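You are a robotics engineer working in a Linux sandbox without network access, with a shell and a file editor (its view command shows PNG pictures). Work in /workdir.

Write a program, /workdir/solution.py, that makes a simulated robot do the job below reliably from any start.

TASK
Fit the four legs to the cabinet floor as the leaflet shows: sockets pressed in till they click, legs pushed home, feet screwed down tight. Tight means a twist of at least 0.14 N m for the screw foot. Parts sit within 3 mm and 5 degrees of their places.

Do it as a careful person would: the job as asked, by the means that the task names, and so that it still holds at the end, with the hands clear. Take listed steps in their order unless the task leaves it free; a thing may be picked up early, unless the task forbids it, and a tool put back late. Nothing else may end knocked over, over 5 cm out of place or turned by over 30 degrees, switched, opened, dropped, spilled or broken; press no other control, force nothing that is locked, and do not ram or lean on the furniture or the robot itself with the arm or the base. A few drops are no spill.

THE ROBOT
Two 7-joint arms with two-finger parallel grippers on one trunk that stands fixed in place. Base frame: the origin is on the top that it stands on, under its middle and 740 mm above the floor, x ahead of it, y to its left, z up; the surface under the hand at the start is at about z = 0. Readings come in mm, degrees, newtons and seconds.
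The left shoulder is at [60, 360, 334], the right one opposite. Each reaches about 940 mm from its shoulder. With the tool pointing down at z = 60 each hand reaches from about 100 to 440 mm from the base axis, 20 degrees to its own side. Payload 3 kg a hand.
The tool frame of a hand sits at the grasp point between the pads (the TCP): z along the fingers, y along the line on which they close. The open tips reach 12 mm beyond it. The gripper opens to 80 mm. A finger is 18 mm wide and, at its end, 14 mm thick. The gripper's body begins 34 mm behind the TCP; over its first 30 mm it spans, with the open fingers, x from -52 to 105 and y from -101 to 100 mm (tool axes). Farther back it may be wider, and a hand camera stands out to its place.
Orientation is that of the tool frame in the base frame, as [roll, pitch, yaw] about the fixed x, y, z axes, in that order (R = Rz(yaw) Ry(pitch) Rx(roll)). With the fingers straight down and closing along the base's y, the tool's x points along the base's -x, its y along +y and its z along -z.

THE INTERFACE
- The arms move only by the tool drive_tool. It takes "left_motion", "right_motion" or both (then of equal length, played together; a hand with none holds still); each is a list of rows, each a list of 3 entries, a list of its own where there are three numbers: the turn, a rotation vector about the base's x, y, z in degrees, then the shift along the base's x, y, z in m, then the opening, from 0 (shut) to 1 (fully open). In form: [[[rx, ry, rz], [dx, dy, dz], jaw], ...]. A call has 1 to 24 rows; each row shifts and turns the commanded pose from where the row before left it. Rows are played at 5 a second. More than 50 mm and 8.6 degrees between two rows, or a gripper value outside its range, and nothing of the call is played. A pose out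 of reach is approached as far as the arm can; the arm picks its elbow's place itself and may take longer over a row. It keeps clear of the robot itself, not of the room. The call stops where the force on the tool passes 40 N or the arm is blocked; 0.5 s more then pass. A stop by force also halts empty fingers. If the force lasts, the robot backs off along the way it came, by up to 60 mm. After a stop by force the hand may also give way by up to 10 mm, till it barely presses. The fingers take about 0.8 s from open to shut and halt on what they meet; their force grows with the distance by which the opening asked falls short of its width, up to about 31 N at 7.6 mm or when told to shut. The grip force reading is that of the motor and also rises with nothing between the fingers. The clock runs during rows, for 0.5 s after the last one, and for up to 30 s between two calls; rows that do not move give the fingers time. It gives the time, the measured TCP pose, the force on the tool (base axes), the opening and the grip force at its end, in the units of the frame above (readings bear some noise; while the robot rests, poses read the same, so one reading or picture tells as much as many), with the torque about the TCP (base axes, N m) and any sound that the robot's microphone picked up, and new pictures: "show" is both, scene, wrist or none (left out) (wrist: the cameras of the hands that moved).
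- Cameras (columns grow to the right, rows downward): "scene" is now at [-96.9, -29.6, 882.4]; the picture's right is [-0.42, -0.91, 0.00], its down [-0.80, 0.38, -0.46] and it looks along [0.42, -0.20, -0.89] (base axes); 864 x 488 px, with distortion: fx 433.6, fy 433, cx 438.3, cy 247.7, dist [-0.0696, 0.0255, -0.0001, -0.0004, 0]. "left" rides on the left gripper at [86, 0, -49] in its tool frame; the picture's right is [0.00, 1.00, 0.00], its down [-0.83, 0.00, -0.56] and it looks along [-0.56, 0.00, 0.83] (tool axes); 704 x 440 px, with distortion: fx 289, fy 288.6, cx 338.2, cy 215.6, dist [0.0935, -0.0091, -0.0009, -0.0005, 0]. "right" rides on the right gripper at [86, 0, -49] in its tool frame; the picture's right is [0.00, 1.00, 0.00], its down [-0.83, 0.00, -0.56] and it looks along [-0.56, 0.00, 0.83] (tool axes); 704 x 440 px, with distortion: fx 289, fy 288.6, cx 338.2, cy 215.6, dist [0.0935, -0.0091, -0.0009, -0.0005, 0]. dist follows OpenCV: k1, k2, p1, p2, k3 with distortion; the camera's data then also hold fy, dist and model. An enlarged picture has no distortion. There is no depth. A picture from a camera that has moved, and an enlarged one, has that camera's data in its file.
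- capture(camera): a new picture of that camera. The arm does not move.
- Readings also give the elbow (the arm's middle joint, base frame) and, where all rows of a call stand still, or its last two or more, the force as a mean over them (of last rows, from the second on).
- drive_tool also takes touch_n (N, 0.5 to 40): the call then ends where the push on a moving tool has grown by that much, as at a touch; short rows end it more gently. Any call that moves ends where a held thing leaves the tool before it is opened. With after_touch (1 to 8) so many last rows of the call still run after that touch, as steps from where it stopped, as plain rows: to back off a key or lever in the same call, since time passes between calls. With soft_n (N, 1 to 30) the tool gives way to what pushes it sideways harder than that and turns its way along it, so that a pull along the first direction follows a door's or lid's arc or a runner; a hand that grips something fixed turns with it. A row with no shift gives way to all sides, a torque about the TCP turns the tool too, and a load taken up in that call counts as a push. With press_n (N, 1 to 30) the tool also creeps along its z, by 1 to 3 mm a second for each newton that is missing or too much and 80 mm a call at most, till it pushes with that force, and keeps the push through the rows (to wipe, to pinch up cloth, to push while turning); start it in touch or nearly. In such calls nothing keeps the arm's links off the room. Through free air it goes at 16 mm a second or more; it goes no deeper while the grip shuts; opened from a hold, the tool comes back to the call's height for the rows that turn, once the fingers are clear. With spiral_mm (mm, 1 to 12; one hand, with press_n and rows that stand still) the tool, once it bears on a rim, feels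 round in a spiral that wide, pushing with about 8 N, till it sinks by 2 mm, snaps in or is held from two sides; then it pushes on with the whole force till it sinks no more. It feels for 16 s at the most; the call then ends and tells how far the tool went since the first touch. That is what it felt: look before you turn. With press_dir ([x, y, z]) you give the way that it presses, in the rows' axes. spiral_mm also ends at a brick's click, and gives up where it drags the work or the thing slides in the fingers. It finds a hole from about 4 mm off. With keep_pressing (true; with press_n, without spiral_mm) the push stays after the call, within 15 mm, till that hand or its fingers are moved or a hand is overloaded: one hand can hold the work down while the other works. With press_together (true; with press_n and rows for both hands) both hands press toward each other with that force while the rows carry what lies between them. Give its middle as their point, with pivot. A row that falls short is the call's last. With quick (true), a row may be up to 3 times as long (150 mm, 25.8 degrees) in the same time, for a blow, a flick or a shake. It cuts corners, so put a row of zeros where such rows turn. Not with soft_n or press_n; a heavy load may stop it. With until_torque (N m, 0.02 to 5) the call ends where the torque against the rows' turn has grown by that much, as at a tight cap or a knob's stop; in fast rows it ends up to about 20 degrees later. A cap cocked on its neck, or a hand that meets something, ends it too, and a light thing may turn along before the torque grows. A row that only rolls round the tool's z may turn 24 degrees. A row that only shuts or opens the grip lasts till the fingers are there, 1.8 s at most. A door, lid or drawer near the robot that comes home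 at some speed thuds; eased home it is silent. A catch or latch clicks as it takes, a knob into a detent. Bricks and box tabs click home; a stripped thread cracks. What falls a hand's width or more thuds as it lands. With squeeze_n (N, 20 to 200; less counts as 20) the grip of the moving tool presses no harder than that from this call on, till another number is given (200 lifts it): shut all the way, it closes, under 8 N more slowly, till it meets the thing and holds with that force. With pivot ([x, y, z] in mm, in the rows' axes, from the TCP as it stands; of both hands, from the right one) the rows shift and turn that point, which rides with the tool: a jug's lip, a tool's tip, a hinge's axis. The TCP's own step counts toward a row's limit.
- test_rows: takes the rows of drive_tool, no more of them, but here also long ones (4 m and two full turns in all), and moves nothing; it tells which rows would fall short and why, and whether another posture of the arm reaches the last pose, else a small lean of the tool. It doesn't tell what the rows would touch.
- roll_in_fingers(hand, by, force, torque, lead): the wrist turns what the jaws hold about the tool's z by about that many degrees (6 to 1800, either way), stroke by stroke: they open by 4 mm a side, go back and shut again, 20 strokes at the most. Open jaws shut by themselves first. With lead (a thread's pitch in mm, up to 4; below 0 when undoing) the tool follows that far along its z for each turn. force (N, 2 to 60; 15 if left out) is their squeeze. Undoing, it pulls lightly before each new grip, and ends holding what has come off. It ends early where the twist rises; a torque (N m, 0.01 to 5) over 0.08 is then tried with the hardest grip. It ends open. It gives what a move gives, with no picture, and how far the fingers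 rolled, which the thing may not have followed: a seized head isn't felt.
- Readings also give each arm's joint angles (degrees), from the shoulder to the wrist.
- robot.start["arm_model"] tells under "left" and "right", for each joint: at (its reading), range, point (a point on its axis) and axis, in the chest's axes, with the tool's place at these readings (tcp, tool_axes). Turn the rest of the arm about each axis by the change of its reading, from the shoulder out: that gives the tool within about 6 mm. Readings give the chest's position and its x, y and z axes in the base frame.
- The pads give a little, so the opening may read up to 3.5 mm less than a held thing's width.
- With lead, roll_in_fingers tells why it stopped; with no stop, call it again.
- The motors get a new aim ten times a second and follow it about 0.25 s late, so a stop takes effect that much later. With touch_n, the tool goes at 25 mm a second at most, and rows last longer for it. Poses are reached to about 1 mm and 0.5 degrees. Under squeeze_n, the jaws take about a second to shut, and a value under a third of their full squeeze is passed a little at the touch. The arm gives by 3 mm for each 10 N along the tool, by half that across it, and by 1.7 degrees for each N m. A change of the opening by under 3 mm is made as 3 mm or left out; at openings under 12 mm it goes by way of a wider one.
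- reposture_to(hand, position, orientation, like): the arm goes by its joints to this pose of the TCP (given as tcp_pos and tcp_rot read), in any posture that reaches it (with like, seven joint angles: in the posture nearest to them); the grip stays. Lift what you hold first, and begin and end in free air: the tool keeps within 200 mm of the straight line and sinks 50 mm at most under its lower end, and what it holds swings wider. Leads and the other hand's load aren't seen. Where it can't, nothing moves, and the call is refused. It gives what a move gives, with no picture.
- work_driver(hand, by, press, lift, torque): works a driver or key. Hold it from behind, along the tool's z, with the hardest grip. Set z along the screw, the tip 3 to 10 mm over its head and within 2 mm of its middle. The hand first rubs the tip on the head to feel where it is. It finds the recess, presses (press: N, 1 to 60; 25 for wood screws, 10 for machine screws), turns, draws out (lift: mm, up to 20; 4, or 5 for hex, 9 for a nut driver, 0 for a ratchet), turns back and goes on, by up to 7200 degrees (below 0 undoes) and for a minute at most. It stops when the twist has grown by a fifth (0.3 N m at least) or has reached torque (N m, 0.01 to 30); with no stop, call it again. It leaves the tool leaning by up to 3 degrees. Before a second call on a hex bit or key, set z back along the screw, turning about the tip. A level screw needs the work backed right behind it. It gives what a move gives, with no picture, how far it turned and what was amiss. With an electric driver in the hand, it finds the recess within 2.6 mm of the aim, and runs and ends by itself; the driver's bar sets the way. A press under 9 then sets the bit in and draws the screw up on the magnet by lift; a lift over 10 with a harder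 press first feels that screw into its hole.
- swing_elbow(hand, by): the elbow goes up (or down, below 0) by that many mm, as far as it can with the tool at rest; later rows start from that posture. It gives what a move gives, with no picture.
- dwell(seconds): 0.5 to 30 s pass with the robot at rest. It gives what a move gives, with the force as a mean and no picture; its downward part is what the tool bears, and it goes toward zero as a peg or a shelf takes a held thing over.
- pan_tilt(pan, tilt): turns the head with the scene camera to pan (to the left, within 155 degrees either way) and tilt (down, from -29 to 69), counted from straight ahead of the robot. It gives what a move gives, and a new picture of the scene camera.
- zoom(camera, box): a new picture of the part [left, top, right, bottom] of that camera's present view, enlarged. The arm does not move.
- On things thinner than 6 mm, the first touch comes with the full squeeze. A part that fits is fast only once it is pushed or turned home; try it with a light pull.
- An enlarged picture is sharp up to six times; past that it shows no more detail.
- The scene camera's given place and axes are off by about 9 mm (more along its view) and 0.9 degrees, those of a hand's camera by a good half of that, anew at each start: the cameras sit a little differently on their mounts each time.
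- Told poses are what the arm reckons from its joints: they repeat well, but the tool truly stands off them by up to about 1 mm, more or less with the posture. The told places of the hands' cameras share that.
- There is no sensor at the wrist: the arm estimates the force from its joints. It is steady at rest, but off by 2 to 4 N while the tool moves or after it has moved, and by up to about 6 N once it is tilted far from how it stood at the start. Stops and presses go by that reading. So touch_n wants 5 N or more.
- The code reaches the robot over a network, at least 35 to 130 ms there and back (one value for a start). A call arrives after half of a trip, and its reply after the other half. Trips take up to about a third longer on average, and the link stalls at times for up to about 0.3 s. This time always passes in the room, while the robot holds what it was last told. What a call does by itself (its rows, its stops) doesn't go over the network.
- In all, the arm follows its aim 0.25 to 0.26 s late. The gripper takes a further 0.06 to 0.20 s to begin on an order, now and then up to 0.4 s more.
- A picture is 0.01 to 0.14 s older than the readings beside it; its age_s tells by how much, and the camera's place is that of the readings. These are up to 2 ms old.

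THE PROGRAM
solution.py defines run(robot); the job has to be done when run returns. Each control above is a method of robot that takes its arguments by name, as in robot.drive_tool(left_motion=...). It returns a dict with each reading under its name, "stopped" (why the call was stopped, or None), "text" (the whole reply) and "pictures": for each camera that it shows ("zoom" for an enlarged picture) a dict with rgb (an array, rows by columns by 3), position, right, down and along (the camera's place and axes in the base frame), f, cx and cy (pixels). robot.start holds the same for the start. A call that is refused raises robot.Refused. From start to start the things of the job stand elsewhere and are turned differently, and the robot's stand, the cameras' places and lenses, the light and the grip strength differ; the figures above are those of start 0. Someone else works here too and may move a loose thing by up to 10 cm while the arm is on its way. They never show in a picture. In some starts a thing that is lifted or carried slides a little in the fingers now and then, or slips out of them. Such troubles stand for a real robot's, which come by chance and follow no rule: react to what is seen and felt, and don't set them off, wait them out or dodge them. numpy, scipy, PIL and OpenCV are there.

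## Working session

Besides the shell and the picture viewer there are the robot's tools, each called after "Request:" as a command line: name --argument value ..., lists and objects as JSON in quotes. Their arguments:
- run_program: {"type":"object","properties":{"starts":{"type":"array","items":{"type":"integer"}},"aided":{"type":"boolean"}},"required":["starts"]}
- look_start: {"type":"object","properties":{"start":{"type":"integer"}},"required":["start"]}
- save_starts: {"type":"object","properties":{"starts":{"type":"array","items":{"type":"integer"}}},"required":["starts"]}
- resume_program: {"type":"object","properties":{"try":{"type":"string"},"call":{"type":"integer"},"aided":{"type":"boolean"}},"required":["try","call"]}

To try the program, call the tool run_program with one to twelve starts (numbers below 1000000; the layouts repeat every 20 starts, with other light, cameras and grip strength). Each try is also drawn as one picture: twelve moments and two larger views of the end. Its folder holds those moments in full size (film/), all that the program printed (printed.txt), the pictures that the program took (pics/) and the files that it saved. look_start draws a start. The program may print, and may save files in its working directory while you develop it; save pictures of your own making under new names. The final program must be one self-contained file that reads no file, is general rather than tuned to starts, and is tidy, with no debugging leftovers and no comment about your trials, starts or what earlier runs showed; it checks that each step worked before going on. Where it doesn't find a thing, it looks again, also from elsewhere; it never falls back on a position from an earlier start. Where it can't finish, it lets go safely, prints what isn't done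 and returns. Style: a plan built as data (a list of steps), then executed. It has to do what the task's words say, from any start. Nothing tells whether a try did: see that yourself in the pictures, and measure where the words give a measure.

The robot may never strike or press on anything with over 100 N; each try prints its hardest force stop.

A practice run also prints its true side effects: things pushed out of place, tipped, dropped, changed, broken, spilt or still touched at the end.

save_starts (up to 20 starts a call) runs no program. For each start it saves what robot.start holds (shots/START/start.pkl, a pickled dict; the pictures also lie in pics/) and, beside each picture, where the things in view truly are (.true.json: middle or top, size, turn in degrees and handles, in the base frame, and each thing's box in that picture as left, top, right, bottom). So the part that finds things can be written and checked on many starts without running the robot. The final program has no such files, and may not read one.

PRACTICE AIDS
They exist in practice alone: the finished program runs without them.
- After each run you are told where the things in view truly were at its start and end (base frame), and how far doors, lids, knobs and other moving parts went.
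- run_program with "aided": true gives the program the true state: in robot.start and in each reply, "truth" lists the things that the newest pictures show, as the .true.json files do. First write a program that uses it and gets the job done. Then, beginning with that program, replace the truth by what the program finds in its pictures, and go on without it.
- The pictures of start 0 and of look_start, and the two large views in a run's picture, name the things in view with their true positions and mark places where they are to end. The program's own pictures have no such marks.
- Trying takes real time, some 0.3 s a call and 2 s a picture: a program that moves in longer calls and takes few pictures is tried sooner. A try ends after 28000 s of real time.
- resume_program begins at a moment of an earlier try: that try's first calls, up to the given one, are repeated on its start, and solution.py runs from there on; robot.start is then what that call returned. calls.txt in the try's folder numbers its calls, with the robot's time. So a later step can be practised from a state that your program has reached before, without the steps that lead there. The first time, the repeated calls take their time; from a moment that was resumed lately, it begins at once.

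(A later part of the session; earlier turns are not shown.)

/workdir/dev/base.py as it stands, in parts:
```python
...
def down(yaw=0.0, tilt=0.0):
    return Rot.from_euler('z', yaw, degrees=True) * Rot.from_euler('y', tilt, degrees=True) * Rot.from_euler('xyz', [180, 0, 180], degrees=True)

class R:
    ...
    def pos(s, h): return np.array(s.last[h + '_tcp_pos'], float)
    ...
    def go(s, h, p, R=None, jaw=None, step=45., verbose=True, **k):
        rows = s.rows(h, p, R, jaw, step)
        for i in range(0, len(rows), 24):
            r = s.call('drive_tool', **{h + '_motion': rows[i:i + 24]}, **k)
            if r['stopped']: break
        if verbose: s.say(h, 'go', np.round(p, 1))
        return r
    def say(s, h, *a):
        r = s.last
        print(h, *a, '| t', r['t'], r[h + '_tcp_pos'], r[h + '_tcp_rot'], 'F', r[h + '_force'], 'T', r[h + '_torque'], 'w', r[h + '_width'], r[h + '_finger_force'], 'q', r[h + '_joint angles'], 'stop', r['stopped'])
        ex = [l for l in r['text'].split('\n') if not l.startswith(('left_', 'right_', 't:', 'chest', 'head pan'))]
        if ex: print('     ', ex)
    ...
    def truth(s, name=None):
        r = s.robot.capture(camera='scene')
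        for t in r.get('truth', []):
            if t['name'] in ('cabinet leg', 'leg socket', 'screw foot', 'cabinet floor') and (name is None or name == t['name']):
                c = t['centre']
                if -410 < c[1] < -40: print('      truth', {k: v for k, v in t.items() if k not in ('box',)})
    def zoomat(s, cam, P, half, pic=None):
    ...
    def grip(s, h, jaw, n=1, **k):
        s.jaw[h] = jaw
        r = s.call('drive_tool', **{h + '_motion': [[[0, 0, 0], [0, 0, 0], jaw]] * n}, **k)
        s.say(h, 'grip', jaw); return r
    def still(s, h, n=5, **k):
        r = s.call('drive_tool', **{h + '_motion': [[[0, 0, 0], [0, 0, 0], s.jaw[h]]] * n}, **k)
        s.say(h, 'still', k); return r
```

```bash
cd /workdir; d=$(ls -d runs/* | tail -1); echo $d; grep -v "joints allow a turn about the tool's z of: \[[-0-9., ]*\]\"\]$" $d/printed.txt; grep -h "\['" $d/printed.txt | cut -c1-400; ls $d/pics/*.png
```

```text
runs/004_start0
left go [430 -60 330] | t 1.2 [429.9, -59.8, 330.0] [-179.9, 0.1, -179.9] F [-1.0, -0.6, -0.8] T [0.15, -0.02, 0.05] w 79.9 0.0 q [43.8, 2.1, 4.8, 116.3, -0.2, 61.5, 48.9] stop None
left go [300  80 300] | t 2.9 [300.1, 80.5, 300.1] [-179.9, 0.0, -179.9] F [0.6, -1.4, 0.9] T [0.31, 0.03, 0.08] w 79.9 0.1 q [44.0, -30.0, 5.2, 153.2, 3.2, 56.6, 46.8] stop None
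right go [ 330 -530  330] | t 3.8 [329.4, -530.3, 330.4] [179.8, 0.2, -179.9] F [-0.7, -0.9, 1.7] T [0.11, 0.15, 0.03] w 79.9 0.0 q [-31.1, -42.6, -1.3, 157.2, -0.7, 65.3, -31.8] stop None
right go [ 250 -720  330] | t 5.8 [250.3, -720.3, 329.4] [-179.9, -0.1, 129.9] F [1.0, 1.7, 2.1] T [-0.17, 0.22, 0.08] w 79.9 0.1 q [-51.1, -24.6, -10.3, 144.0, -5.0, 60.4, -8.0] stop None
left go [216  29 120] | t 7.5 [215.3, 28.6, 120.2] [179.9, -0.4, 149.7] F [-1.4, 0.6, 0.2] T [-0.03, -0.04, 0.05] w 79.9 0.2 q [52.9, -3.8, 12.5, 162.2, 2.6, 21.9, 32.7] stop None
left go [216  29  70] | t 8.4 [215.9, 29.8, 69.7] [179.9, 0.1, 149.8] F [-1.2, -0.5, 1.2] T [0.05, -0.11, 0.09] w 51.8 0.1 q [52.1, 7.4, 10.7, 161.4, -7.8, 11.4, 40.1] stop None
left go [216  29  45] | t 10.5 [216.7, 28.8, 53.9] [179.9, 0.2, 150.3] F [0.0, -0.1, 2.5] T [0.07, 0.1, 0.06] w 51.8 0.1 q [53.9, 11.1, 8.0, 160.6, -11.3, 8.5, 43.2] stop stopped in row 8 (left hand): the force on the tool changed by as much as was asked; the commanded pose now lies on the row's line, as far along as the tool got
      ["left joints allow a turn about the tool's z of: [290.0, -130.0]", "stopped in row 8 (left hand): the force on the tool changed by as much as was asked; the commanded pose now lies on the row's line, as far along as the tool got"]
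left go [216.7  28.8  55.9] | t 11.3 [216.6, 28.9, 55.7] [179.9, 0.2, 150.3] F [-0.3, -0.2, -0.3] T [0.06, 0.06, 0.04] w 51.8 0.1 q [53.7, 10.6, 8.3, 160.7, -11.0, 8.8, 43.0] stop None
left grip 0 | t 13.0 [216.6, 28.8, 56.2] [-180.0, 0.2, 150.2] F [-0.2, -0.6, 0.2] T [0.02, 0.06, 0.03] w 39.2 30.6 q [53.6, 10.5, 8.4, 160.7, -10.9, 8.9, 42.9] stop None
left go [216.6  28.8  96.2] | t 14.3 [216.1, 28.7, 96.0] [-180.0, 0.2, 150.2] F [-0.4, 0.2, -1.2] T [0.05, -0.02, -0.08] w 39.2 30.9 q [50.8, 1.4, 13.6, 162.2, -1.7, 16.2, 36.3] stop None
left go [251 -91 200] | t 15.8 [251.1, -90.8, 200.2] [179.9, 0.1, 150.2] F [0.1, 0.2, 0.1] T [0.06, 0.07, -0.11] w 39.2 30.9 q [51.4, 1.6, 15.6, 138.4, -0.9, 40.1, 37.9] stop None
left go [ 330 -250  200] | t 18.3 [330.2, -249.5, 200.1] [-179.9, 45.1, 89.9] F [0.3, -1.9, -4.3] T [-0.02, 0.35, -0.13] w 39.2 31.1 q [15.8, 35.6, 49.6, 126.0, -4.9, -8.5, -34.7] stop None
right go [ 330 -560  250] | t 22.5 [329.5, -559.7, 250.1] [179.6, 29.9, -89.8] F [0.9, -3.1, 2.2] T [0.19, 0.24, 0.2] w 79.9 0.1 q [-8.7, -21.9, -37.7, 149.5, 8.8, 69.3, -136.8] stop None
right go [ 250 -720  330] | t 26.8 [250.2, -719.9, 329.5] [-179.4, 0.1, 129.8] F [-0.2, 1.5, 2.7] T [-0.14, 0.15, -0.03] w 79.9 0.0 q [-50.3, -24.9, -10.9, 144.3, -5.9, 60.2, -7.1] stop None
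left go [251 -91 120] | t 29.4 [250.9, -91.3, 120.4] [179.9, 0.1, 149.7] F [0.3, -0.4, 0.4] T [0.2, -0.04, 0.03] w 39.2 30.6 q [71.9, 12.1, -4.6, 139.5, 1.7, 28.4, 35.6] stop None
left go [251 -91  70] | t 30.3 [251.0, -91.3, 69.3] [179.9, 0.0, 150.1] F [-0.4, -0.8, 0.3] T [0.12, 0.04, -0.05] w 39.2 31.1 q [73.2, 19.9, -5.4, 138.7, 4.7, 21.6, 33.8] stop None
left go [251 -91  40] | t 32.1 [251.1, -91.1, 62.3] [179.8, 0.0, 150.1] F [-0.3, -0.6, 1.4] T [0.1, 0.07, 0.03] w 39.2 30.8 q [73.0, 21.0, -5.2, 138.4, 4.8, 20.8, 33.8] stop stopped in row 6 (left hand): the force on the tool changed by as much as was asked; the commanded pose now lies on the row's line, as far along as the tool got
      ["left joints allow a turn about the tool's z of: [290.0, -120.0]", "stopped in row 6 (left hand): the force on the tool changed by as much as was asked; the commanded pose now lies on the row's line, as far along as the tool got"]
      truth {'name': 'leg socket', 'centre': [250.0, -91.0, 50.0], 'size': [53.0, 53.0, 37.0], 'yaw': -90.0, 'tilt': 0, 'foot_top_z': [31.0, 68.0]}
      truth {'name': 'cabinet floor', 'centre': [321.0, -226.0, 22.0], 'size': [350.0, 230.0, 19.0], 'yaw': -90.0, 'tilt': 0, 'foot_top_z': [12.0, 31.0]}
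left still {'press_n': 10} | t 33.8 [251.2, -91.5, 62.3] [179.7, 0.0, 150.2] F [-1.7, 2.7, 11.6] T [0.26, 0.07, 0.05] w 39.2 31.2 q [73.1, 21.1, -5.3, 138.3, 4.7, 20.9, 34.0] stop None
      truth {'name': 'leg socket', 'centre': [250.0, -91.0, 49.0], 'size': [53.0, 53.0, 37.0], 'yaw': -90.0, 'tilt': 0, 'foot_top_z': [31.0, 68.0]}
      truth {'name': 'cabinet floor', 'centre': [321.0, -226.0, 22.0], 'size': [350.0, 230.0, 19.0], 'yaw': -90.0, 'tilt': 0, 'foot_top_z': [12.0, 31.0]}
left still {'press_n': 20} | t 35.4 [251.3, -91.6, 62.2] [179.8, 0.2, 150.2] F [-1.5, 2.7, 18.4] T [0.22, 0.04, 0.05] w 39.2 31.5 q [73.0, 21.1, -5.2, 138.4, 4.7, 20.6, 34.0] stop None
      truth {'name': 'leg socket', 'centre': [250.0, -91.0, 49.0], 'size': [53.0, 53.0, 37.0], 'yaw': -90.0, 'tilt': 0, 'foot_top_z': [31.0, 68.0]}
      truth {'name': 'cabinet floor', 'centre': [321.0, -226.0, 22.0], 'size': [350.0, 230.0, 19.0], 'yaw': -90.0, 'tilt': 0, 'foot_top_z': [12.0, 31.0]}
left still {'press_n': 30} | t 37.0 [251.4, -92.2, 62.3] [179.7, 0.2, 150.2] F [-3.3, 6.7, 31.0] T [0.4, 0.04, 0.08] w 39.2 31.3 q [73.2, 21.2, -5.4, 138.2, 4.4, 20.9, 34.3] stop None
      truth {'name': 'leg socket', 'centre': [251.0, -92.0, 49.0], 'size': [53.0, 53.0, 37.0], 'yaw': -90.0, 'tilt': 1, 'foot_top_z': [30.0, 69.0]}
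      truth {'name': 'cabinet floor', 'centre': [321.0, -226.0, 22.0], 'size': [350.0, 230.0, 19.0], 'yaw': -90.0, 'tilt': 0, 'foot_top_z': [12.0, 31.0]}
left grip 0.7 | t 38.5 [251.4, -92.1, 62.2] [179.6, 0.1, 150.2] F [0.2, -0.4, -0.5] T [0.22, 0.02, 0.1] w 56.5 0.0 q [73.2, 21.2, -5.4, 138.2, 4.4, 20.9, 34.3] stop None
left go [251.4 -92.1 142.2] | t 39.4 [250.9, -90.1, 130.6] [-179.9, 0.2, 150.2] F [-1.1, -0.8, -1.1] T [0.16, -0.12, -0.02] w 56.5 0.1 q [73.3, 10.5, -6.1, 139.9, 2.2, 29.4, 35.7] stop None
      truth {'name': 'leg socket', 'centre': [251.0, -100.0, 48.0], 'size': [53.0, 53.0, 37.0], 'yaw': -90.0, 'tilt': 12, 'foot_top_z': [24.0, 72.0]}
      truth {'name': 'cabinet floor', 'centre': [321.0, -226.0, 22.0], 'size': [350.0, 230.0, 19.0], 'yaw': -90.0, 'tilt': 0, 'foot_top_z': [12.0, 31.0]}
runs/004_start0/pics/000_left.png
runs/004_start0/pics/000_right.png
runs/004_start0/pics/000_scene.png
runs/004_start0/pics/006_scene.png
runs/004_start0/pics/007_zoom.png
runs/004_start0/pics/008_left.png
runs/004_start0/pics/010_left.png
runs/004_start0/pics/013_left.png
runs/004_start0/pics/014_left.png
runs/004_start0/pics/015_zoom.png
runs/004_start0/pics/020_right.png
runs/004_start0/pics/021_zoom.png
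runs/004_start0/pics/024_left.png
runs/004_start0/pics/025_left.png
runs/004_start0/pics/026_left.png
runs/004_start0/pics/028_scene.png
runs/004_start0/pics/030_scene.png
runs/004_start0/pics/032_scene.png
runs/004_start0/pics/034_scene.png
runs/004_start0/pics/036_left.png
runs/004_start0/pics/037_scene.png
```

View /workdir/runs/004_start0/pics/007_zoom.png

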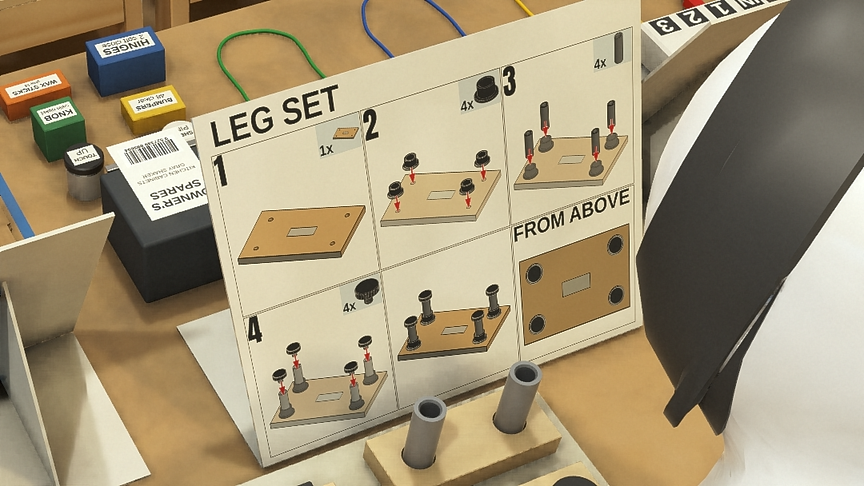

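View /workdir/runs/004_start0/pics/021_zoom.png

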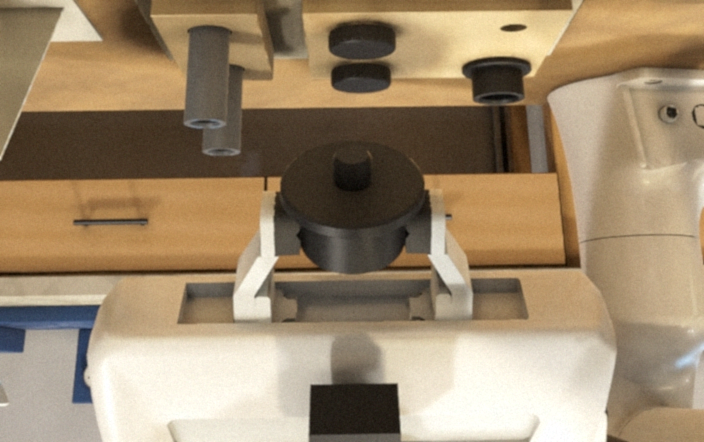

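```bash
cd /workdir; cat > dev/mont.py <<'EOF'
import sys
from PIL import Image, ImageDraw
def mont(paths,out,cols=2,w=704):
    ims=[Image.open(p).convert('RGB') for p in paths]
    ims=[i.resize((w,int(i.height*w/i.width))) for i in ims]
    h=max(i.height for i in ims); rows=(len(ims)+cols-1)//cols
    W=Image.new('RGB',(w*cols,h*rows))
    for k,i in enumerate(ims):
        ImageDraw.Draw(i).text((4,4),paths[k].split('/')[-1],fill=(255,0,0))
        W.paste(i,((k%cols)*w,(k//cols)*h))
    W.save(out)
if __name__=='__main__':
    mont(sys.argv[4:],sys.argv[1],int(sys.argv[2]),int(sys.argv[3]))
EOF
cd runs/004_start0/pics; python3 /workdir/dev/mont.py /workdir/pics/m.png 2 704 008_left.png 013_left.png 015_zoom.png 024_left.png 026_left.png 036_left.png
```

```text
(no output)
```

View /workdir/pics/m.png

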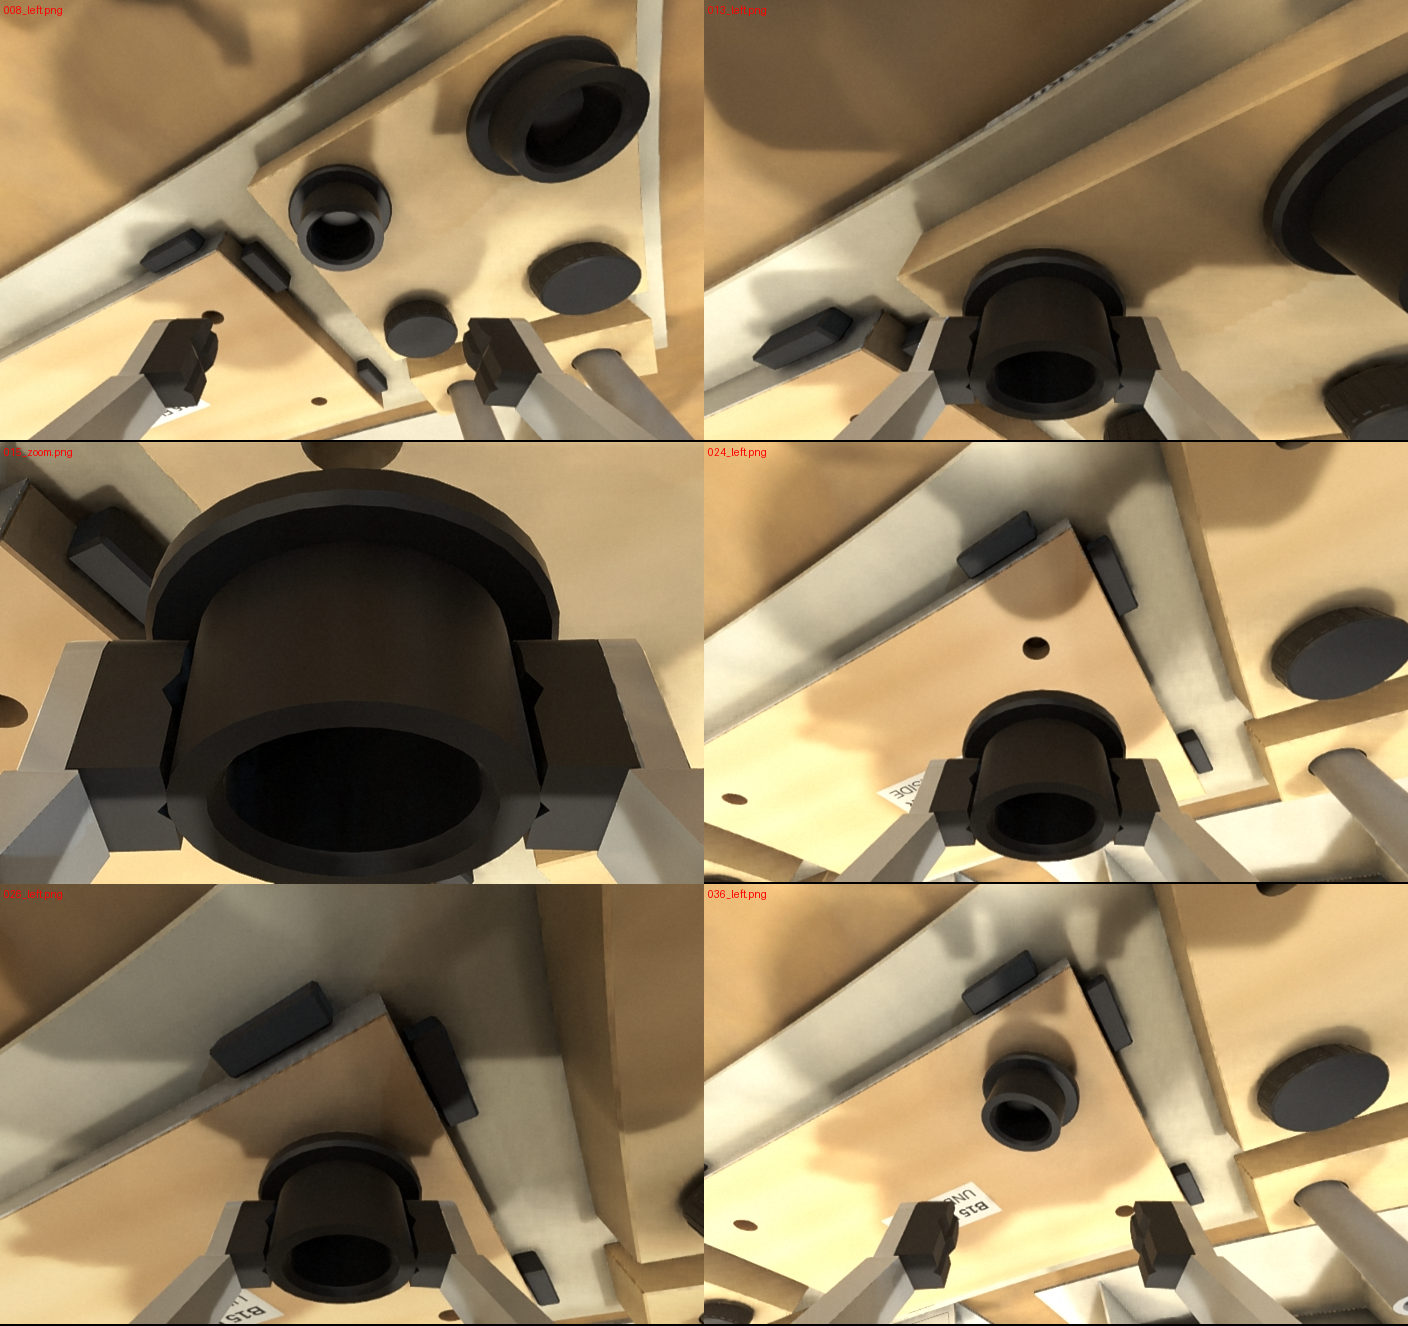

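```bash
cd /workdir; python3 - <<'EOF'
import re
t=open('dev/base.py').read()
t=t.replace("""        for i in range(0, len(rows), 24):""","""        if not k.get('touch_n'): rows = rows + [[[0, 0, 0], [0, 0, 0], s.jaw[h]]] * 2
        for i in range(0, len(rows), 24):""")
t=t.replace("""'chest', 'head pan'))]""","""'chest', 'head pan', 'left joints allow', 'right joints allow'))]""")
t=t.replace("""{k: v for k, v in t.items() if k not in ('box',)})""","""t['name'], t['centre'], t.get('yaw'), t.get('tilt'), t.get('foot_top_z'))""")
t=t.replace("""if t['name'] in ('cabinet leg', 'leg socket', 'screw foot', 'cabinet floor') and""","""if t['name'] in ('cabinet leg', 'leg socket', 'screw foot') and""")
open('dev/base.py','w').write(t)
EOF
cat > dev/e3.py <<'EOF'
def run(robot):
    s = R(robot)
    s.go('left', [430, -60, 330], down())
    s.go('left', [300, 80, 300], down())
    s.go('right', [330, -530, 330], down())
    s.go('right', [250, -720, 330], down(-50))
    h = 'left'; H = np.array([251, -96, 0])
    s.go(h, [216, 29, 120], down(-30), jaw=0.7)
    s.go(h, [216, 29, 55], down(-30), step=20)
    s.grip(h, 0)
    s.go(h, s.pos(h) + [0, 0, 40], step=10)
    s.go(h, H + [0, 0, 90], down(-30))
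    s.go(h, H + [0, 0, 66], down(-30))
    s.go(h, H + [0, 0, 40], down(-30), step=2, touch_n=6)
    s.truth()
    for f in (5, 10, 15, 20, 25, 30):
        s.still(h, press_n=f)
    s.truth()
    s.go(h, s.pos(h) + [0, 0, 5], step=1, touch_n=6)
    s.grip(h, 0.7)
    s.go(h, s.pos(h) + [0, 0, 80], show='wrist')
    s.truth()
    # leg
    s.go(h, [426, 29, 150], down(-30), jaw=0.6, show='wrist')
    s.go(h, [426, 29, 85], down(-30), step=20)
    s.grip(h, 0, show='wrist')
    s.go(h, s.pos(h) + [0, 0, 50], step=10)
    s.go(h, [330, -250, 220], down(-90, -45))
    s.go('right', [330, -560, 250], down(90, -30))
    s.zoomat('right', s.pos('left'), 100)
    s.go('right', [250, -720, 330], down(-50))
    s.go(h, H + [0, 0, 160], down(-30))
    s.go(h, H + [0, 0, 125], down(-30), show='wrist')
    s.go(h, H + [0, 0, 85], down(-30), step=2, touch_n=6, show='wrist')
    s.truth()
    for f in (5, 10, 15, 20, 25, 30):
        s.still(h, press_n=f)
    s.truth()
    s.go(h, s.pos(h) + [0, 0, 5], step=1, touch_n=6)
    s.grip(h, 0.7)
    s.go(h, s.pos(h) + [0, 0, 80], show='wrist')
    s.zoomat('left', H + [0, 0, 110], 70)
    s.truth()
    # foot
    s.go(h, [321, 29, 150], down(-30), jaw=0.8, show='wrist')
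    s.go(h, [321, 29, 50], down(-30), step=20)
    s.grip(h, 0, show='wrist')
    s.go(h, s.pos(h) + [0, 0, 120], step=20)
    s.go(h, [330, -250, 220], down(-90, -45))
    s.go('right', [330, -560, 250], down(90, -30))
    s.zoomat('right', s.pos('left'), 70)
    s.go('right', [250, -720, 330], down(-50))
    s.go(h, H + [0, 0, 180], down(-30))
    s.go(h, H + [0, 0, 150], down(-30), show='wrist')
    s.go(h, H + [0, 0, 115], down(-30), step=2, touch_n=6, show='wrist')
    s.truth()
    s.still(h, press_n=5)
    s.truth()
EOF
cat dev/base.py dev/e3.py > solution.py; cat > dev/last.sh <<'EOF'
#!/bin/bash
d=$(ls -d /workdir/runs/* | tail -1); echo $d; sed -e 's/ q \[[^]]*\]//' -e 's/ stop None//' -e 's/; the commanded pose now lies.*//' $d/printed.txt | cut -c1-${1:-260}; ls $d/pics/*.png | xargs -n1 basename | tr '\n' ' '
EOF
chmod +x dev/last.sh
```

```text
(no output)
```

Request:
run_program --starts '[0]' --aided true

```text
start 0: the program ran to its end; ended at 101 s after 64 calls; force stops 0; side effects: legs foot2 is still touched; picture: runs/005_start0/film.png
truly, at the start (base frame, mm): cabinet leg middle [426.0, 124.0, 62.0], turned -90.0 degrees; cabinet leg middle [426.0, 29.0, 62.0], turned -90.0 degrees; cabinet leg middle [426.0, -481.0, 62.0], turned -90.0 degrees; cabinet leg middle [426.0, -576.0, 62.0], turned -90.0 degrees; leg socket middle [216.0, 124.0, 44.0], turned -90.0 degrees; screw foot middle [321.0, 124.0, 35.0], turned -90.0 degrees; leg socket middle [216.0, 29.0, 44.0], turned -90.0 degrees; screw foot middle [321.0, 29.0, 35.0], turned -90.0 degrees; screw foot middle [321.0, -481.0, 35.0], turned -90.0 degrees; leg socket middle [216.0, -576.0, 44.0], turned -90.0 degrees; screw foot middle [321.0, -576.0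, 35.0], turned -90.0 degrees; carton leaflet middle [626.0, -55.0, 133.0], turned 90.0 degrees; legs leaflet middle [589.0, -570.0, 133.0], turned -90.0 degrees; cabinet floor middle [321.0, -226.0, 22.0], turned -90.0 degrees; legs kit board middle [321.0, -226.0, 18.0], turned -90.0 degrees
truly, at the end (base frame, mm): cabinet leg middle [426.0, 124.0, 62.0], turned -90.0 degrees; cabinet leg middle [251.0, -96.0, 74.0], turned -90.0 degrees; cabinet leg middle [426.0, -481.0, 62.0], turned -90.0 degrees; cabinet leg middle [426.0, -576.0, 62.0], turned -90.0 degrees; leg socket middle [216.0, 124.0, 44.0], turned -90.0 degrees; leg socket middle [251.0, -96.0, 39.0], turned -90.0 degrees; screw foot middle [250.0, -96.0, 123.0], turned -90.0 degrees; screw foot middle [321.0, -481.0, 35.0], turned -90.0 degrees; screw foot middle [321.0, -576.0, 35.0], turned -90.0 degrees; cabinet floor middle [321.0, -226.0, 22.0], turned -90.0 degrees; legs kit board middle [321.0, -226.0, 18.0], turned -90.0 degrees; carton leaflet middle [626.0, -55.0, 133.0], turned 90.0 degrees; legs leaflet middle [589.0, -570.0, 133.0], turned -90.0 degrees
truly, parts that move: parts carton back top flap turns from 90 (shut) to 0 (open) degrees: 0 at the start, 0 to 0 on the way, 0 at the end
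.0] F [-0.6, -1.0, 0.8] T [0.18, -0.03, 0.02] w 63.7 0.0 q [62.2, 16.8, -8.2, 150.6, 11.2, 12.8, 13.4] stop None
left grip 0 | t 77.8 [321.7, 28.5, 50.4] [-179.8, 0.1, 150.0] F [-0.6, -1.1, 0.8] T [0.2, -0.01, 0.03] w 44.6 30.9 q [62.2, 16.8, -8.2, 150.6, 11.2, 12.8, 13.4] stop None
left go [321.7  28.5 170.4] | t 80.0 [321.9, 28.8, 170.4] [179.9, -0.2, 150.0] F [0.2, 0.0, -1.4] T [0.07, 0.03, 0.08] w 44.6 31.0 q [64.4, -4.6, -13.0, 151.6, -2.0, 33.1, 23.1] stop None
left go [ 330 -250  220] | t 83.0 [330.1, -251.0, 220.7] [180.0, 44.9, 89.9] F [1.9, -2.0, -4.4] T [-0.11, 0.48, -0.36] w 44.6 30.8 q [50.4, 21.5, 20.5, 116.3, 81.2, 9.0, -101.1] stop None
right go [ 330 -560  250] | t 87.6 [330.6, -559.5, 250.3] [-179.9, 30.0, -90.2] F [0.2, -0.8, 4.1] T [-0.06, 0.24, 0.05] w 79.9 0.0 q [-6.9, -22.7, -39.5, 149.7, 8.4, 68.8, -135.9] stop None
right go [ 250 -720  330] | t 92.3 [249.5, -719.6, 329.1] [-180.0, 0.1, 130.1] F [0.3, 0.8, 2.8] T [-0.1, 0.17, -0.09] w 79.9 0.1 q [-49.0, -25.1, -12.5, 144.3, -6.0, 60.4, -7.4] stop None
left go [251 -96 180] | t 95.2 [250.6, -95.6, 179.2] [179.9, 0.1, 149.9] F [-0.7, -1.7, 0.0] T [0.13, 0.0, 0.14] w 44.6 30.9 q [93.1, 5.2, -25.6, 138.2, 3.5, 37.2, 34.7] stop None
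left go [251 -96 150] | t 96.4 [251.5, -96.0, 150.1] [180.0, 0.2, 149.9] F [-0.4, -0.2, -0.1] T [0.07, 0.01, 0.12] w 44.6 31.1 q [92.1, 9.3, -24.3, 138.5, 6.8, 33.0, 32.3] stop None
left go [251 -96 115] | t 98.7 [251.5, -96.2, 138.5] [-180.0, 0.2, 150.4] F [-1.2, 0.0, 2.2] T [0.01, -0.1, 0.09] w 44.6 31.2 q [94.7, 11.3, -26.5, 138.5, 9.4, 31.5, 31.0] stop stopped in row 9 (left hand): the force on the tool changed by as much as was asked; the commanded pose now lies on the row's line, as far along as the tool got
      ["stopped in row 9 (left hand): the force on the tool changed by as much as was asked; the commanded pose now lies on the row's line, as far along as the tool got"]
      truth cabinet leg [251.0, -96.0, 75.0] -90.0 1 [37.0, 112.0]
      truth leg socket [251.0, -96.0, 39.0] -90.0 0 [20.0, 57.0]
      truth screw foot [250.0, -96.0, 123.0] -90.0 1 [107.0, 139.0]
left still {'press_n': 5} | t 100.5 [251.2, -96.3, 138.4] [-180.0, 0.2, 150.3] F [-1.1, 0.9, 3.8] T [-0.07, -0.1, 0.07] w 44.6 31.0 q [94.6, 11.3, -26.5, 138.5, 9.4, 31.5, 31.0] stop None
      truth cabinet leg [251.0, -96.0, 74.0] -90.0 0 [37.0, 112.0]
      truth leg socket [251.0, -96.0, 39.0] -90.0 0 [20.0, 57.0]
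      truth screw foot [250.0, -96.0, 123.0] -90.0 0 [107.0, 139.0]
```

```bash
/workdir/dev/last.sh
```

```text
/workdir/runs/005_start0
left go [430 -60 330] | t 1.6 [430.0, -59.9, 330.0] [-180.0, 0.0, -179.9] F [-0.8, -0.7, -1.1] T [0.17, -0.01, 0.07] w 79.9 0.1
left go [300  80 300] | t 3.5 [300.2, 80.0, 300.3] [-179.9, 0.0, -179.9] F [0.2, -1.4, 0.3] T [0.22, 0.11, 0.04] w 79.9 0.0
right go [ 330 -530  330] | t 4.9 [329.7, -529.8, 329.9] [179.9, 0.0, -180.0] F [0.5, 2.5, 2.0] T [-0.24, 0.21, -0.06] w 79.9 0.0
right go [ 250 -720  330] | t 7.2 [250.3, -720.9, 329.9] [-179.8, -0.2, 130.2] F [-0.5, 2.0, 1.9] T [-0.33, 0.0, -0.02] w 79.9 0.1
left go [216  29 120] | t 9.2 [215.4, 28.5, 119.7] [-179.9, 0.2, 149.9] F [0.3, 0.2, 1.7] T [0.14, 0.0, 0.02] w 56.2 0.1
left go [216  29  55] | t 10.9 [216.0, 29.3, 54.8] [180.0, 0.1, 150.0] F [-0.2, 0.4, 0.9] T [0.05, -0.03, 0.07] w 56.2 0.1
left grip 0 | t 12.6 [215.9, 29.1, 54.7] [-179.9, -0.3, 150.1] F [-0.7, -0.3, 0.9] T [-0.03, -0.01, 0.04] w 39.6 30.8
left go [215.9  29.1  94.7] | t 14.4 [215.8, 29.8, 94.6] [-179.9, -0.3, 150.1] F [-0.7, -0.7, -1.3] T [0.09, -0.02, 0.01] w 39.6 31.0
left go [251 -96  90] | t 15.9 [251.4, -96.4, 89.7] [179.9, 0.0, 149.7] F [0.4, 0.4, 0.1] T [0.01, 0.07, -0.14] w 39.6 31.1
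left go [251 -96  66] | t 17.1 [250.6, -96.2, 66.2] [179.9, 0.0, 150.2] F [-0.3, 0.0, 0.0] T [0.07, -0.02, 0.07] w 39.6 30.9
left go [251 -96  40] | t 19.1 [250.9, -95.7, 57.9] [179.9, 0.0, 150.2] F [-0.8, 0.3, 1.5] T [0.14, -0.09, 0.11] w 39.6 31.2 stop stopped in row 7 (left hand): the force on the tool changed by as much as was asked
      ["stopped in row 7 (left hand): the force on the tool changed by as much as was asked
left still {'press_n': 5} | t 20.7 [250.9, -95.8, 57.6] [179.9, 0.0, 150.3] F [-1.2, 0.9, 3.8] T [0.18, -0.07, 0.12] w 39.6 30.8
left still {'press_n': 10} | t 22.3 [251.0, -95.7, 55.3] [179.9, 0.0, 150.3] F [-1.5, 2.5, 8.2] T [0.17, 0.03, 0.08] w 39.6 31.0
left still {'press_n': 15} | t 23.8 [251.2, -95.8, 53.8] [179.9, 0.0, 150.3] F [-1.9, 4.3, 14.4] T [0.23, 0.11, 0.12] w 39.6 31.0
left still {'press_n': 20} | t 25.4 [251.3, -96.0, 49.6] [180.0, 0.0, 150.2] F [-2.9, 7.1, 16.7] T [-0.08, 0.08, 0.17] w 39.6 31.2
      ['heard: snap']
left still {'press_n': 25} | t 26.9 [251.4, -96.1, 49.5] [-180.0, 0.2, 150.3] F [-4.1, 10.2, 24.3] T [-0.09, 0.01, 0.16] w 39.6 30.8
left still {'press_n': 30} | t 28.5 [251.1, -96.4, 49.1] [180.0, 0.4, 150.3] F [-2.7, 10.9, 28.9] T [-0.03, -0.05, 0.19] w 39.6 30.7
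      truth leg socket [251.0, -96.0, 38.0] -90.0 0 [20.0, 57.0]
left go [251.1 -96.4  54.1] | t 29.5 [251.1, -96.2, 49.2] [180.0, 0.5, 150.3] F [0.0, 1.6, 1.5] T [-0.16, 0.03, 0.15] w 39.6 30.7 stop stopped in row 2 (left hand): the force on the tool changed by as much as was asked
      ["stopped in row 2 (left hand): the force on the tool changed by as much as was asked
left grip 0.7 | t 30.5 [251.0, -95.8, 49.0] [-179.9, 0.0, 150.3] F [0.2, -0.3, 0.6] T [0.02, 0.05, 0.11] w 55.4 0.1
left go [251.  -95.8 129. ] | t 31.9 [250.9, -95.8, 128.9] [-179.9, 0.0, 150.3] F [-0.1, 0.1, -0.8] T [0.08, 0.06, -0.02] w 55.4 0.1
      truth leg socket [251.0, -96.0, 39.0] -90.0 0 [20.0, 57.0]
left go [426  29 150] | t 33.9 [426.2, 28.7, 150.1] [-179.9, 0.0, 149.8] F [-0.9, -1.0, 0.6] T [0.13, -0.05, 0.02] w 47.5 0.2
left go [426  29  85] | t 35.7 [425.6, 29.3, 84.5] [-179.9, 0.0, 149.8] F [0.0, -0.5, 1.1] T [0.12, -0.01, 0.1] w 47.5 0.0
left grip 0 | t 36.8 [425.7, 29.6, 84.5] [179.7, 0.0, 149.8] F [-0.1, -0.1, 0.3] T [0.08, -0.01, 0.17] w 27.7 30.7
left go [425.7  29.6 134.5] | t 38.8 [425.5, 29.4, 135.1] [179.7, 0.0, 149.8] F [-0.3, 0.0, -1.2] T [-0.02, -0.02, 0.01] w 27.7 30.9
left go [ 330 -250  220] | t 41.7 [330.0, -249.4, 220.3] [180.0, 45.4, 90.3] F [0.4, -2.4, -5.2] T [-0.12, 0.39, -0.07] w 27.7 31.2
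right go [ 330 -560  250] | t 46.4 [329.3, -560.6, 250.1] [-180.0, 30.0, -90.2] F [0.6, -1.9, 3.4] T [-0.13, 0.03, 0.0] w 79.9 0.0
right go [ 250 -720  330] | t 51.1 [249.4, -721.1, 329.9] [179.9, 0.1, 130.2] F [-0.3, 1.0, 2.6] T [-0.06, 0.11, -0.08] w 79.9 0.1
left go [251 -96 160] | t 54.0 [250.6, -96.4, 159.4] [-179.8, -0.4, 149.9] F [0.1, -1.4, -0.5] T [0.16, 0.06, 0.21] w 27.7 30.9
left go [251 -96 125] | t 55.2 [251.0, -95.9, 125.6] [-179.8, 0.1, 149.8] F [-0.1, 0.1, 0.8] T [0.15, -0.09, -0.02] w 27.7 30.8
left go [251 -96  85] | t 59.2 [251.1, -95.8, 97.7] [-180.0, 0.0, 150.2] F [-0.7, 0.2, 1.5] T [-0.02, -0.14, 0.14] w 27.7 31.2 stop stopped in row 17 (left hand): the force on the tool changed by as much as was asked
      ["stopped in row 17 (left hand): the force on the tool changed by as much as was asked
      truth cabinet leg [251.0, -96.0, 75.0] -90.0 0 [37.0, 112.0]
      truth leg socket [251.0, -96.0, 39.0] -90.0 0 [20.0, 57.0]
left still {'press_n': 5} | t 60.8 [251.2, -95.9, 97.6] [-180.0, 0.0, 150.2] F [-1.2, 1.7, 6.0] T [0.05, -0.12, 0.13] w 27.7 31.4
left still {'press_n': 10} | t 62.4 [251.3, -96.0, 97.6] [179.9, -0.1, 150.2] F [-1.6, 2.7, 8.7] T [0.11, -0.1, 0.13] w 27.7 30.9
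left still {'press_n': 15} | t 64.0 [251.4, -96.3, 97.5] [179.9, -0.1, 150.2] F [-2.2, 4.4, 13.8] T [0.15, -0.1, 0.13] w 27.7 30.7
left still {'press_n': 20} | t 65.5 [251.8, -97.2, 97.2] [179.9, 0.0, 150.2] F [-3.0, 6.4, 20.8] T [0.26, -0.06, 0.09] w 27.7 30.6
left still {'press_n': 25} | t 67.1 [251.7, -97.5, 97.0] [179.9, 0.2, 150.2] F [-2.0, 6.9, 24.9] T [0.26, -0.12, 0.09] w 27.7 31.0
left still {'press_n': 30} | t 68.7 [252.0, -97.7, 96.9] [-179.9, 0.3, 150.2] F [-3.2, 6.7, 29.1] T [0.23, -0.1, 0.1] w 27.7 31.0
      truth cabinet leg [252.0, -97.0, 74.0] -90.0 1 [36.0, 112.0]
      truth leg socket [251.0, -96.0, 38.0] -90.0 0 [20.0, 57.0]
left go [252.  -97.7 101.9] | t 69.8 [251.7, -97.2, 97.2] [-179.8, 0.5, 150.2] F [-0.1, 0.2, 4.0] T [0.02, -0.06, 0.03] w 27.7 30.9 stop stopped in row 2 (left hand): the force on the tool changed by as much as was asked
      ["stopped in row 2 (left hand): the force on the tool changed by as much as was asked
left grip 0.7 | t 70.9 [250.9, -96.3, 96.8] [-179.9, 0.4, 150.2] F [-0.4, 0.0, 1.7] T [0.09, 0.01, 0.08] w 55.4 0.1
left go [250.9 -96.3 176.8] | t 72.3 [251.2, -96.1, 177.0] [179.8, 0.1, 150.2] F [-0.3, -0.4, -0.4] T [0.07, 0.03, -0.04] w 55.4 0.2
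      truth cabinet leg [251.0, -96.0, 74.0] -90.0 0 [37.0, 112.0]
      truth leg socket [251.0, -96.0, 39.0] -90.0 0 [20.0, 57.0]
left go [321  29 150] | t 74.2 [320.7, 29.4, 149.6] [-179.8, 0.1, 150.0] F [-1.0, -1.5, 0.8] T [0.11, -0.07, 0.08] w 63.7 0.0
left go [321  29  50] | t 76.2 [321.7, 28.5, 50.3] [-179.8, 0.1, 150.0] F [-0.6, -1.0, 0.8] T [0.18, -0.03, 0.02] w 63.7 0.0
left grip 0 | t 77.8 [321.7, 28.5, 50.4] [-179.8, 0.1, 150.0] F [-0.6, -1.1, 0.8] T [0.2, -0.01, 0.03] w 44.6 30.9
left go [321.7  28.5 170.4] | t 80.0 [321.9, 28.8, 170.4] [179.9, -0.2, 150.0] F [0.2, 0.0, -1.4] T [0.07, 0.03, 0.08] w 44.6 31.0
left go [ 330 -250  220] | t 83.0 [330.1, -251.0, 220.7] [180.0, 44.9, 89.9] F [1.9, -2.0, -4.4] T [-0.11, 0.48, -0.36] w 44.6 30.8
right go [ 330 -560  250] | t 87.6 [330.6, -559.5, 250.3] [-179.9, 30.0, -90.2] F [0.2, -0.8, 4.1] T [-0.06, 0.24, 0.05] w 79.9 0.0
right go [ 250 -720  330] | t 92.3 [249.5, -719.6, 329.1] [-180.0, 0.1, 130.1] F [0.3, 0.8, 2.8] T [-0.1, 0.17, -0.09] w 79.9 0.1
left go [251 -96 180] | t 95.2 [250.6, -95.6, 179.2] [179.9, 0.1, 149.9] F [-0.7, -1.7, 0.0] T [0.13, 0.0, 0.14] w 44.6 30.9
left go [251 -96 150] | t 96.4 [251.5, -96.0, 150.1] [180.0, 0.2, 149.9] F [-0.4, -0.2, -0.1] T [0.07, 0.01, 0.12] w 44.6 31.1
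left go [251 -96 115] | t 98.7 [251.5, -96.2, 138.5] [-180.0, 0.2, 150.4] F [-1.2, 0.0, 2.2] T [0.01, -0.1, 0.09] w 44.6 31.2 stop stopped in row 9 (left hand): the force on the tool changed by as much as was asked
      ["stopped in row 9 (left hand): the force on the tool changed by as much as was asked
      truth cabinet leg [251.0, -96.0, 75.0] -90.0 1 [37.0, 112.0]
      truth leg socket [251.0, -96.0, 39.0] -90.0 0 [20.0, 57.0]
      truth screw foot [250.0, -96.0, 123.0] -90.0 1 [107.0, 139.0]
left still {'press_n': 5} | t 100.5 [251.2, -96.3, 138.4] [-180.0, 0.2, 150.3] F [-1.1, 0.9, 3.8] T [-0.07, -0.1, 0.07] w 44.6 31.0
      truth cabinet leg [251.0, -96.0, 74.0] -90.0 0 [37.0, 112.0]
      truth leg socket [251.0, -96.0, 39.0] -90.0 0 [20.0, 57.0]
      truth screw foot [250.0, -96.0, 123.0] -90.0 0 [107.0, 139.0]
000_left.png 000_right.png 000_scene.png 015_scene.png 023_scene.png 026_left.png 027_scene.png 028_left.png 030_left.png 036_right.png 037_zoom.png 041_left.png 042_left.png 044_scene.png 052_scene.png 055_left.png 056_left.png 057_zoom.png 058_scene.png 059_left.png 061_left.png 067_right.png 068_zoom.png 072_left.png 073_left.png 075_scene.png 077_scene.png 
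```

```bash
cd /workdir/runs/005_start0/pics; python3 /workdir/dev/mont.py /workdir/pics/m.png 3 640 028_left.png 030_left.png 037_zoom.png 041_left.png 042_left.png 056_left.png 057_zoom.png 061_left.png 068_zoom.png 072_left.png 073_left.png 059_left.png; cat ../calls.txt | tr '\n' ';'
```

```text
1 1.6 s drive_tool;2 3.5 s drive_tool;3 4.9 s drive_tool;4 7.2 s drive_tool;5 9.2 s drive_tool;6 10.9 s drive_tool;7 12.6 s drive_tool;8 14.4 s drive_tool;9 15.9 s drive_tool;10 17.1 s drive_tool;11 19.1 s drive_tool;12 19.1 s capture;13 20.7 s drive_tool;14 22.3 s drive_tool;15 23.8 s drive_tool;16 25.4 s drive_tool;17 26.9 s drive_tool;18 28.5 s drive_tool;19 28.6 s capture;20 29.5 s drive_tool;21 30.5 s drive_tool;22 31.9 s drive_tool;23 31.9 s capture;24 33.9 s drive_tool;25 35.7 s drive_tool;26 36.8 s drive_tool;27 38.8 s drive_tool;28 41.7 s drive_tool;29 46.4 s drive_tool;30 46.4 s capture;31 46.5 s zoom;32 51.1 s drive_tool;33 54.0 s drive_tool;34 55.2 s drive_tool;35 59.2 s drive_tool;36 59.3 s capture;37 60.8 s drive_tool;38 62.4 s drive_tool;39 64.0 s drive_tool;40 65.5 s drive_tool;41 67.1 s drive_tool;42 68.7 s drive_tool;43 68.8 s capture;44 69.8 s drive_tool;45 70.9 s drive_tool;46 72.3 s drive_tool;47 72.3 s capture;48 72.4 s zoom;49 72.4 s capture;50 74.2 s drive_tool;51 76.2 s drive_tool;52 77.8 s drive_tool;53 80.0 s drive_tool;54 83.0 s drive_tool;55 87.6 s drive_tool;56 87.6 s capture;57 87.7 s zoom;58 92.3 s drive_tool;59 95.2 s drive_tool;60 96.4 s drive_tool;61 98.7 s drive_tool;62 98.7 s capture;63 100.5 s drive_tool;64 100.5 s capture;
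```

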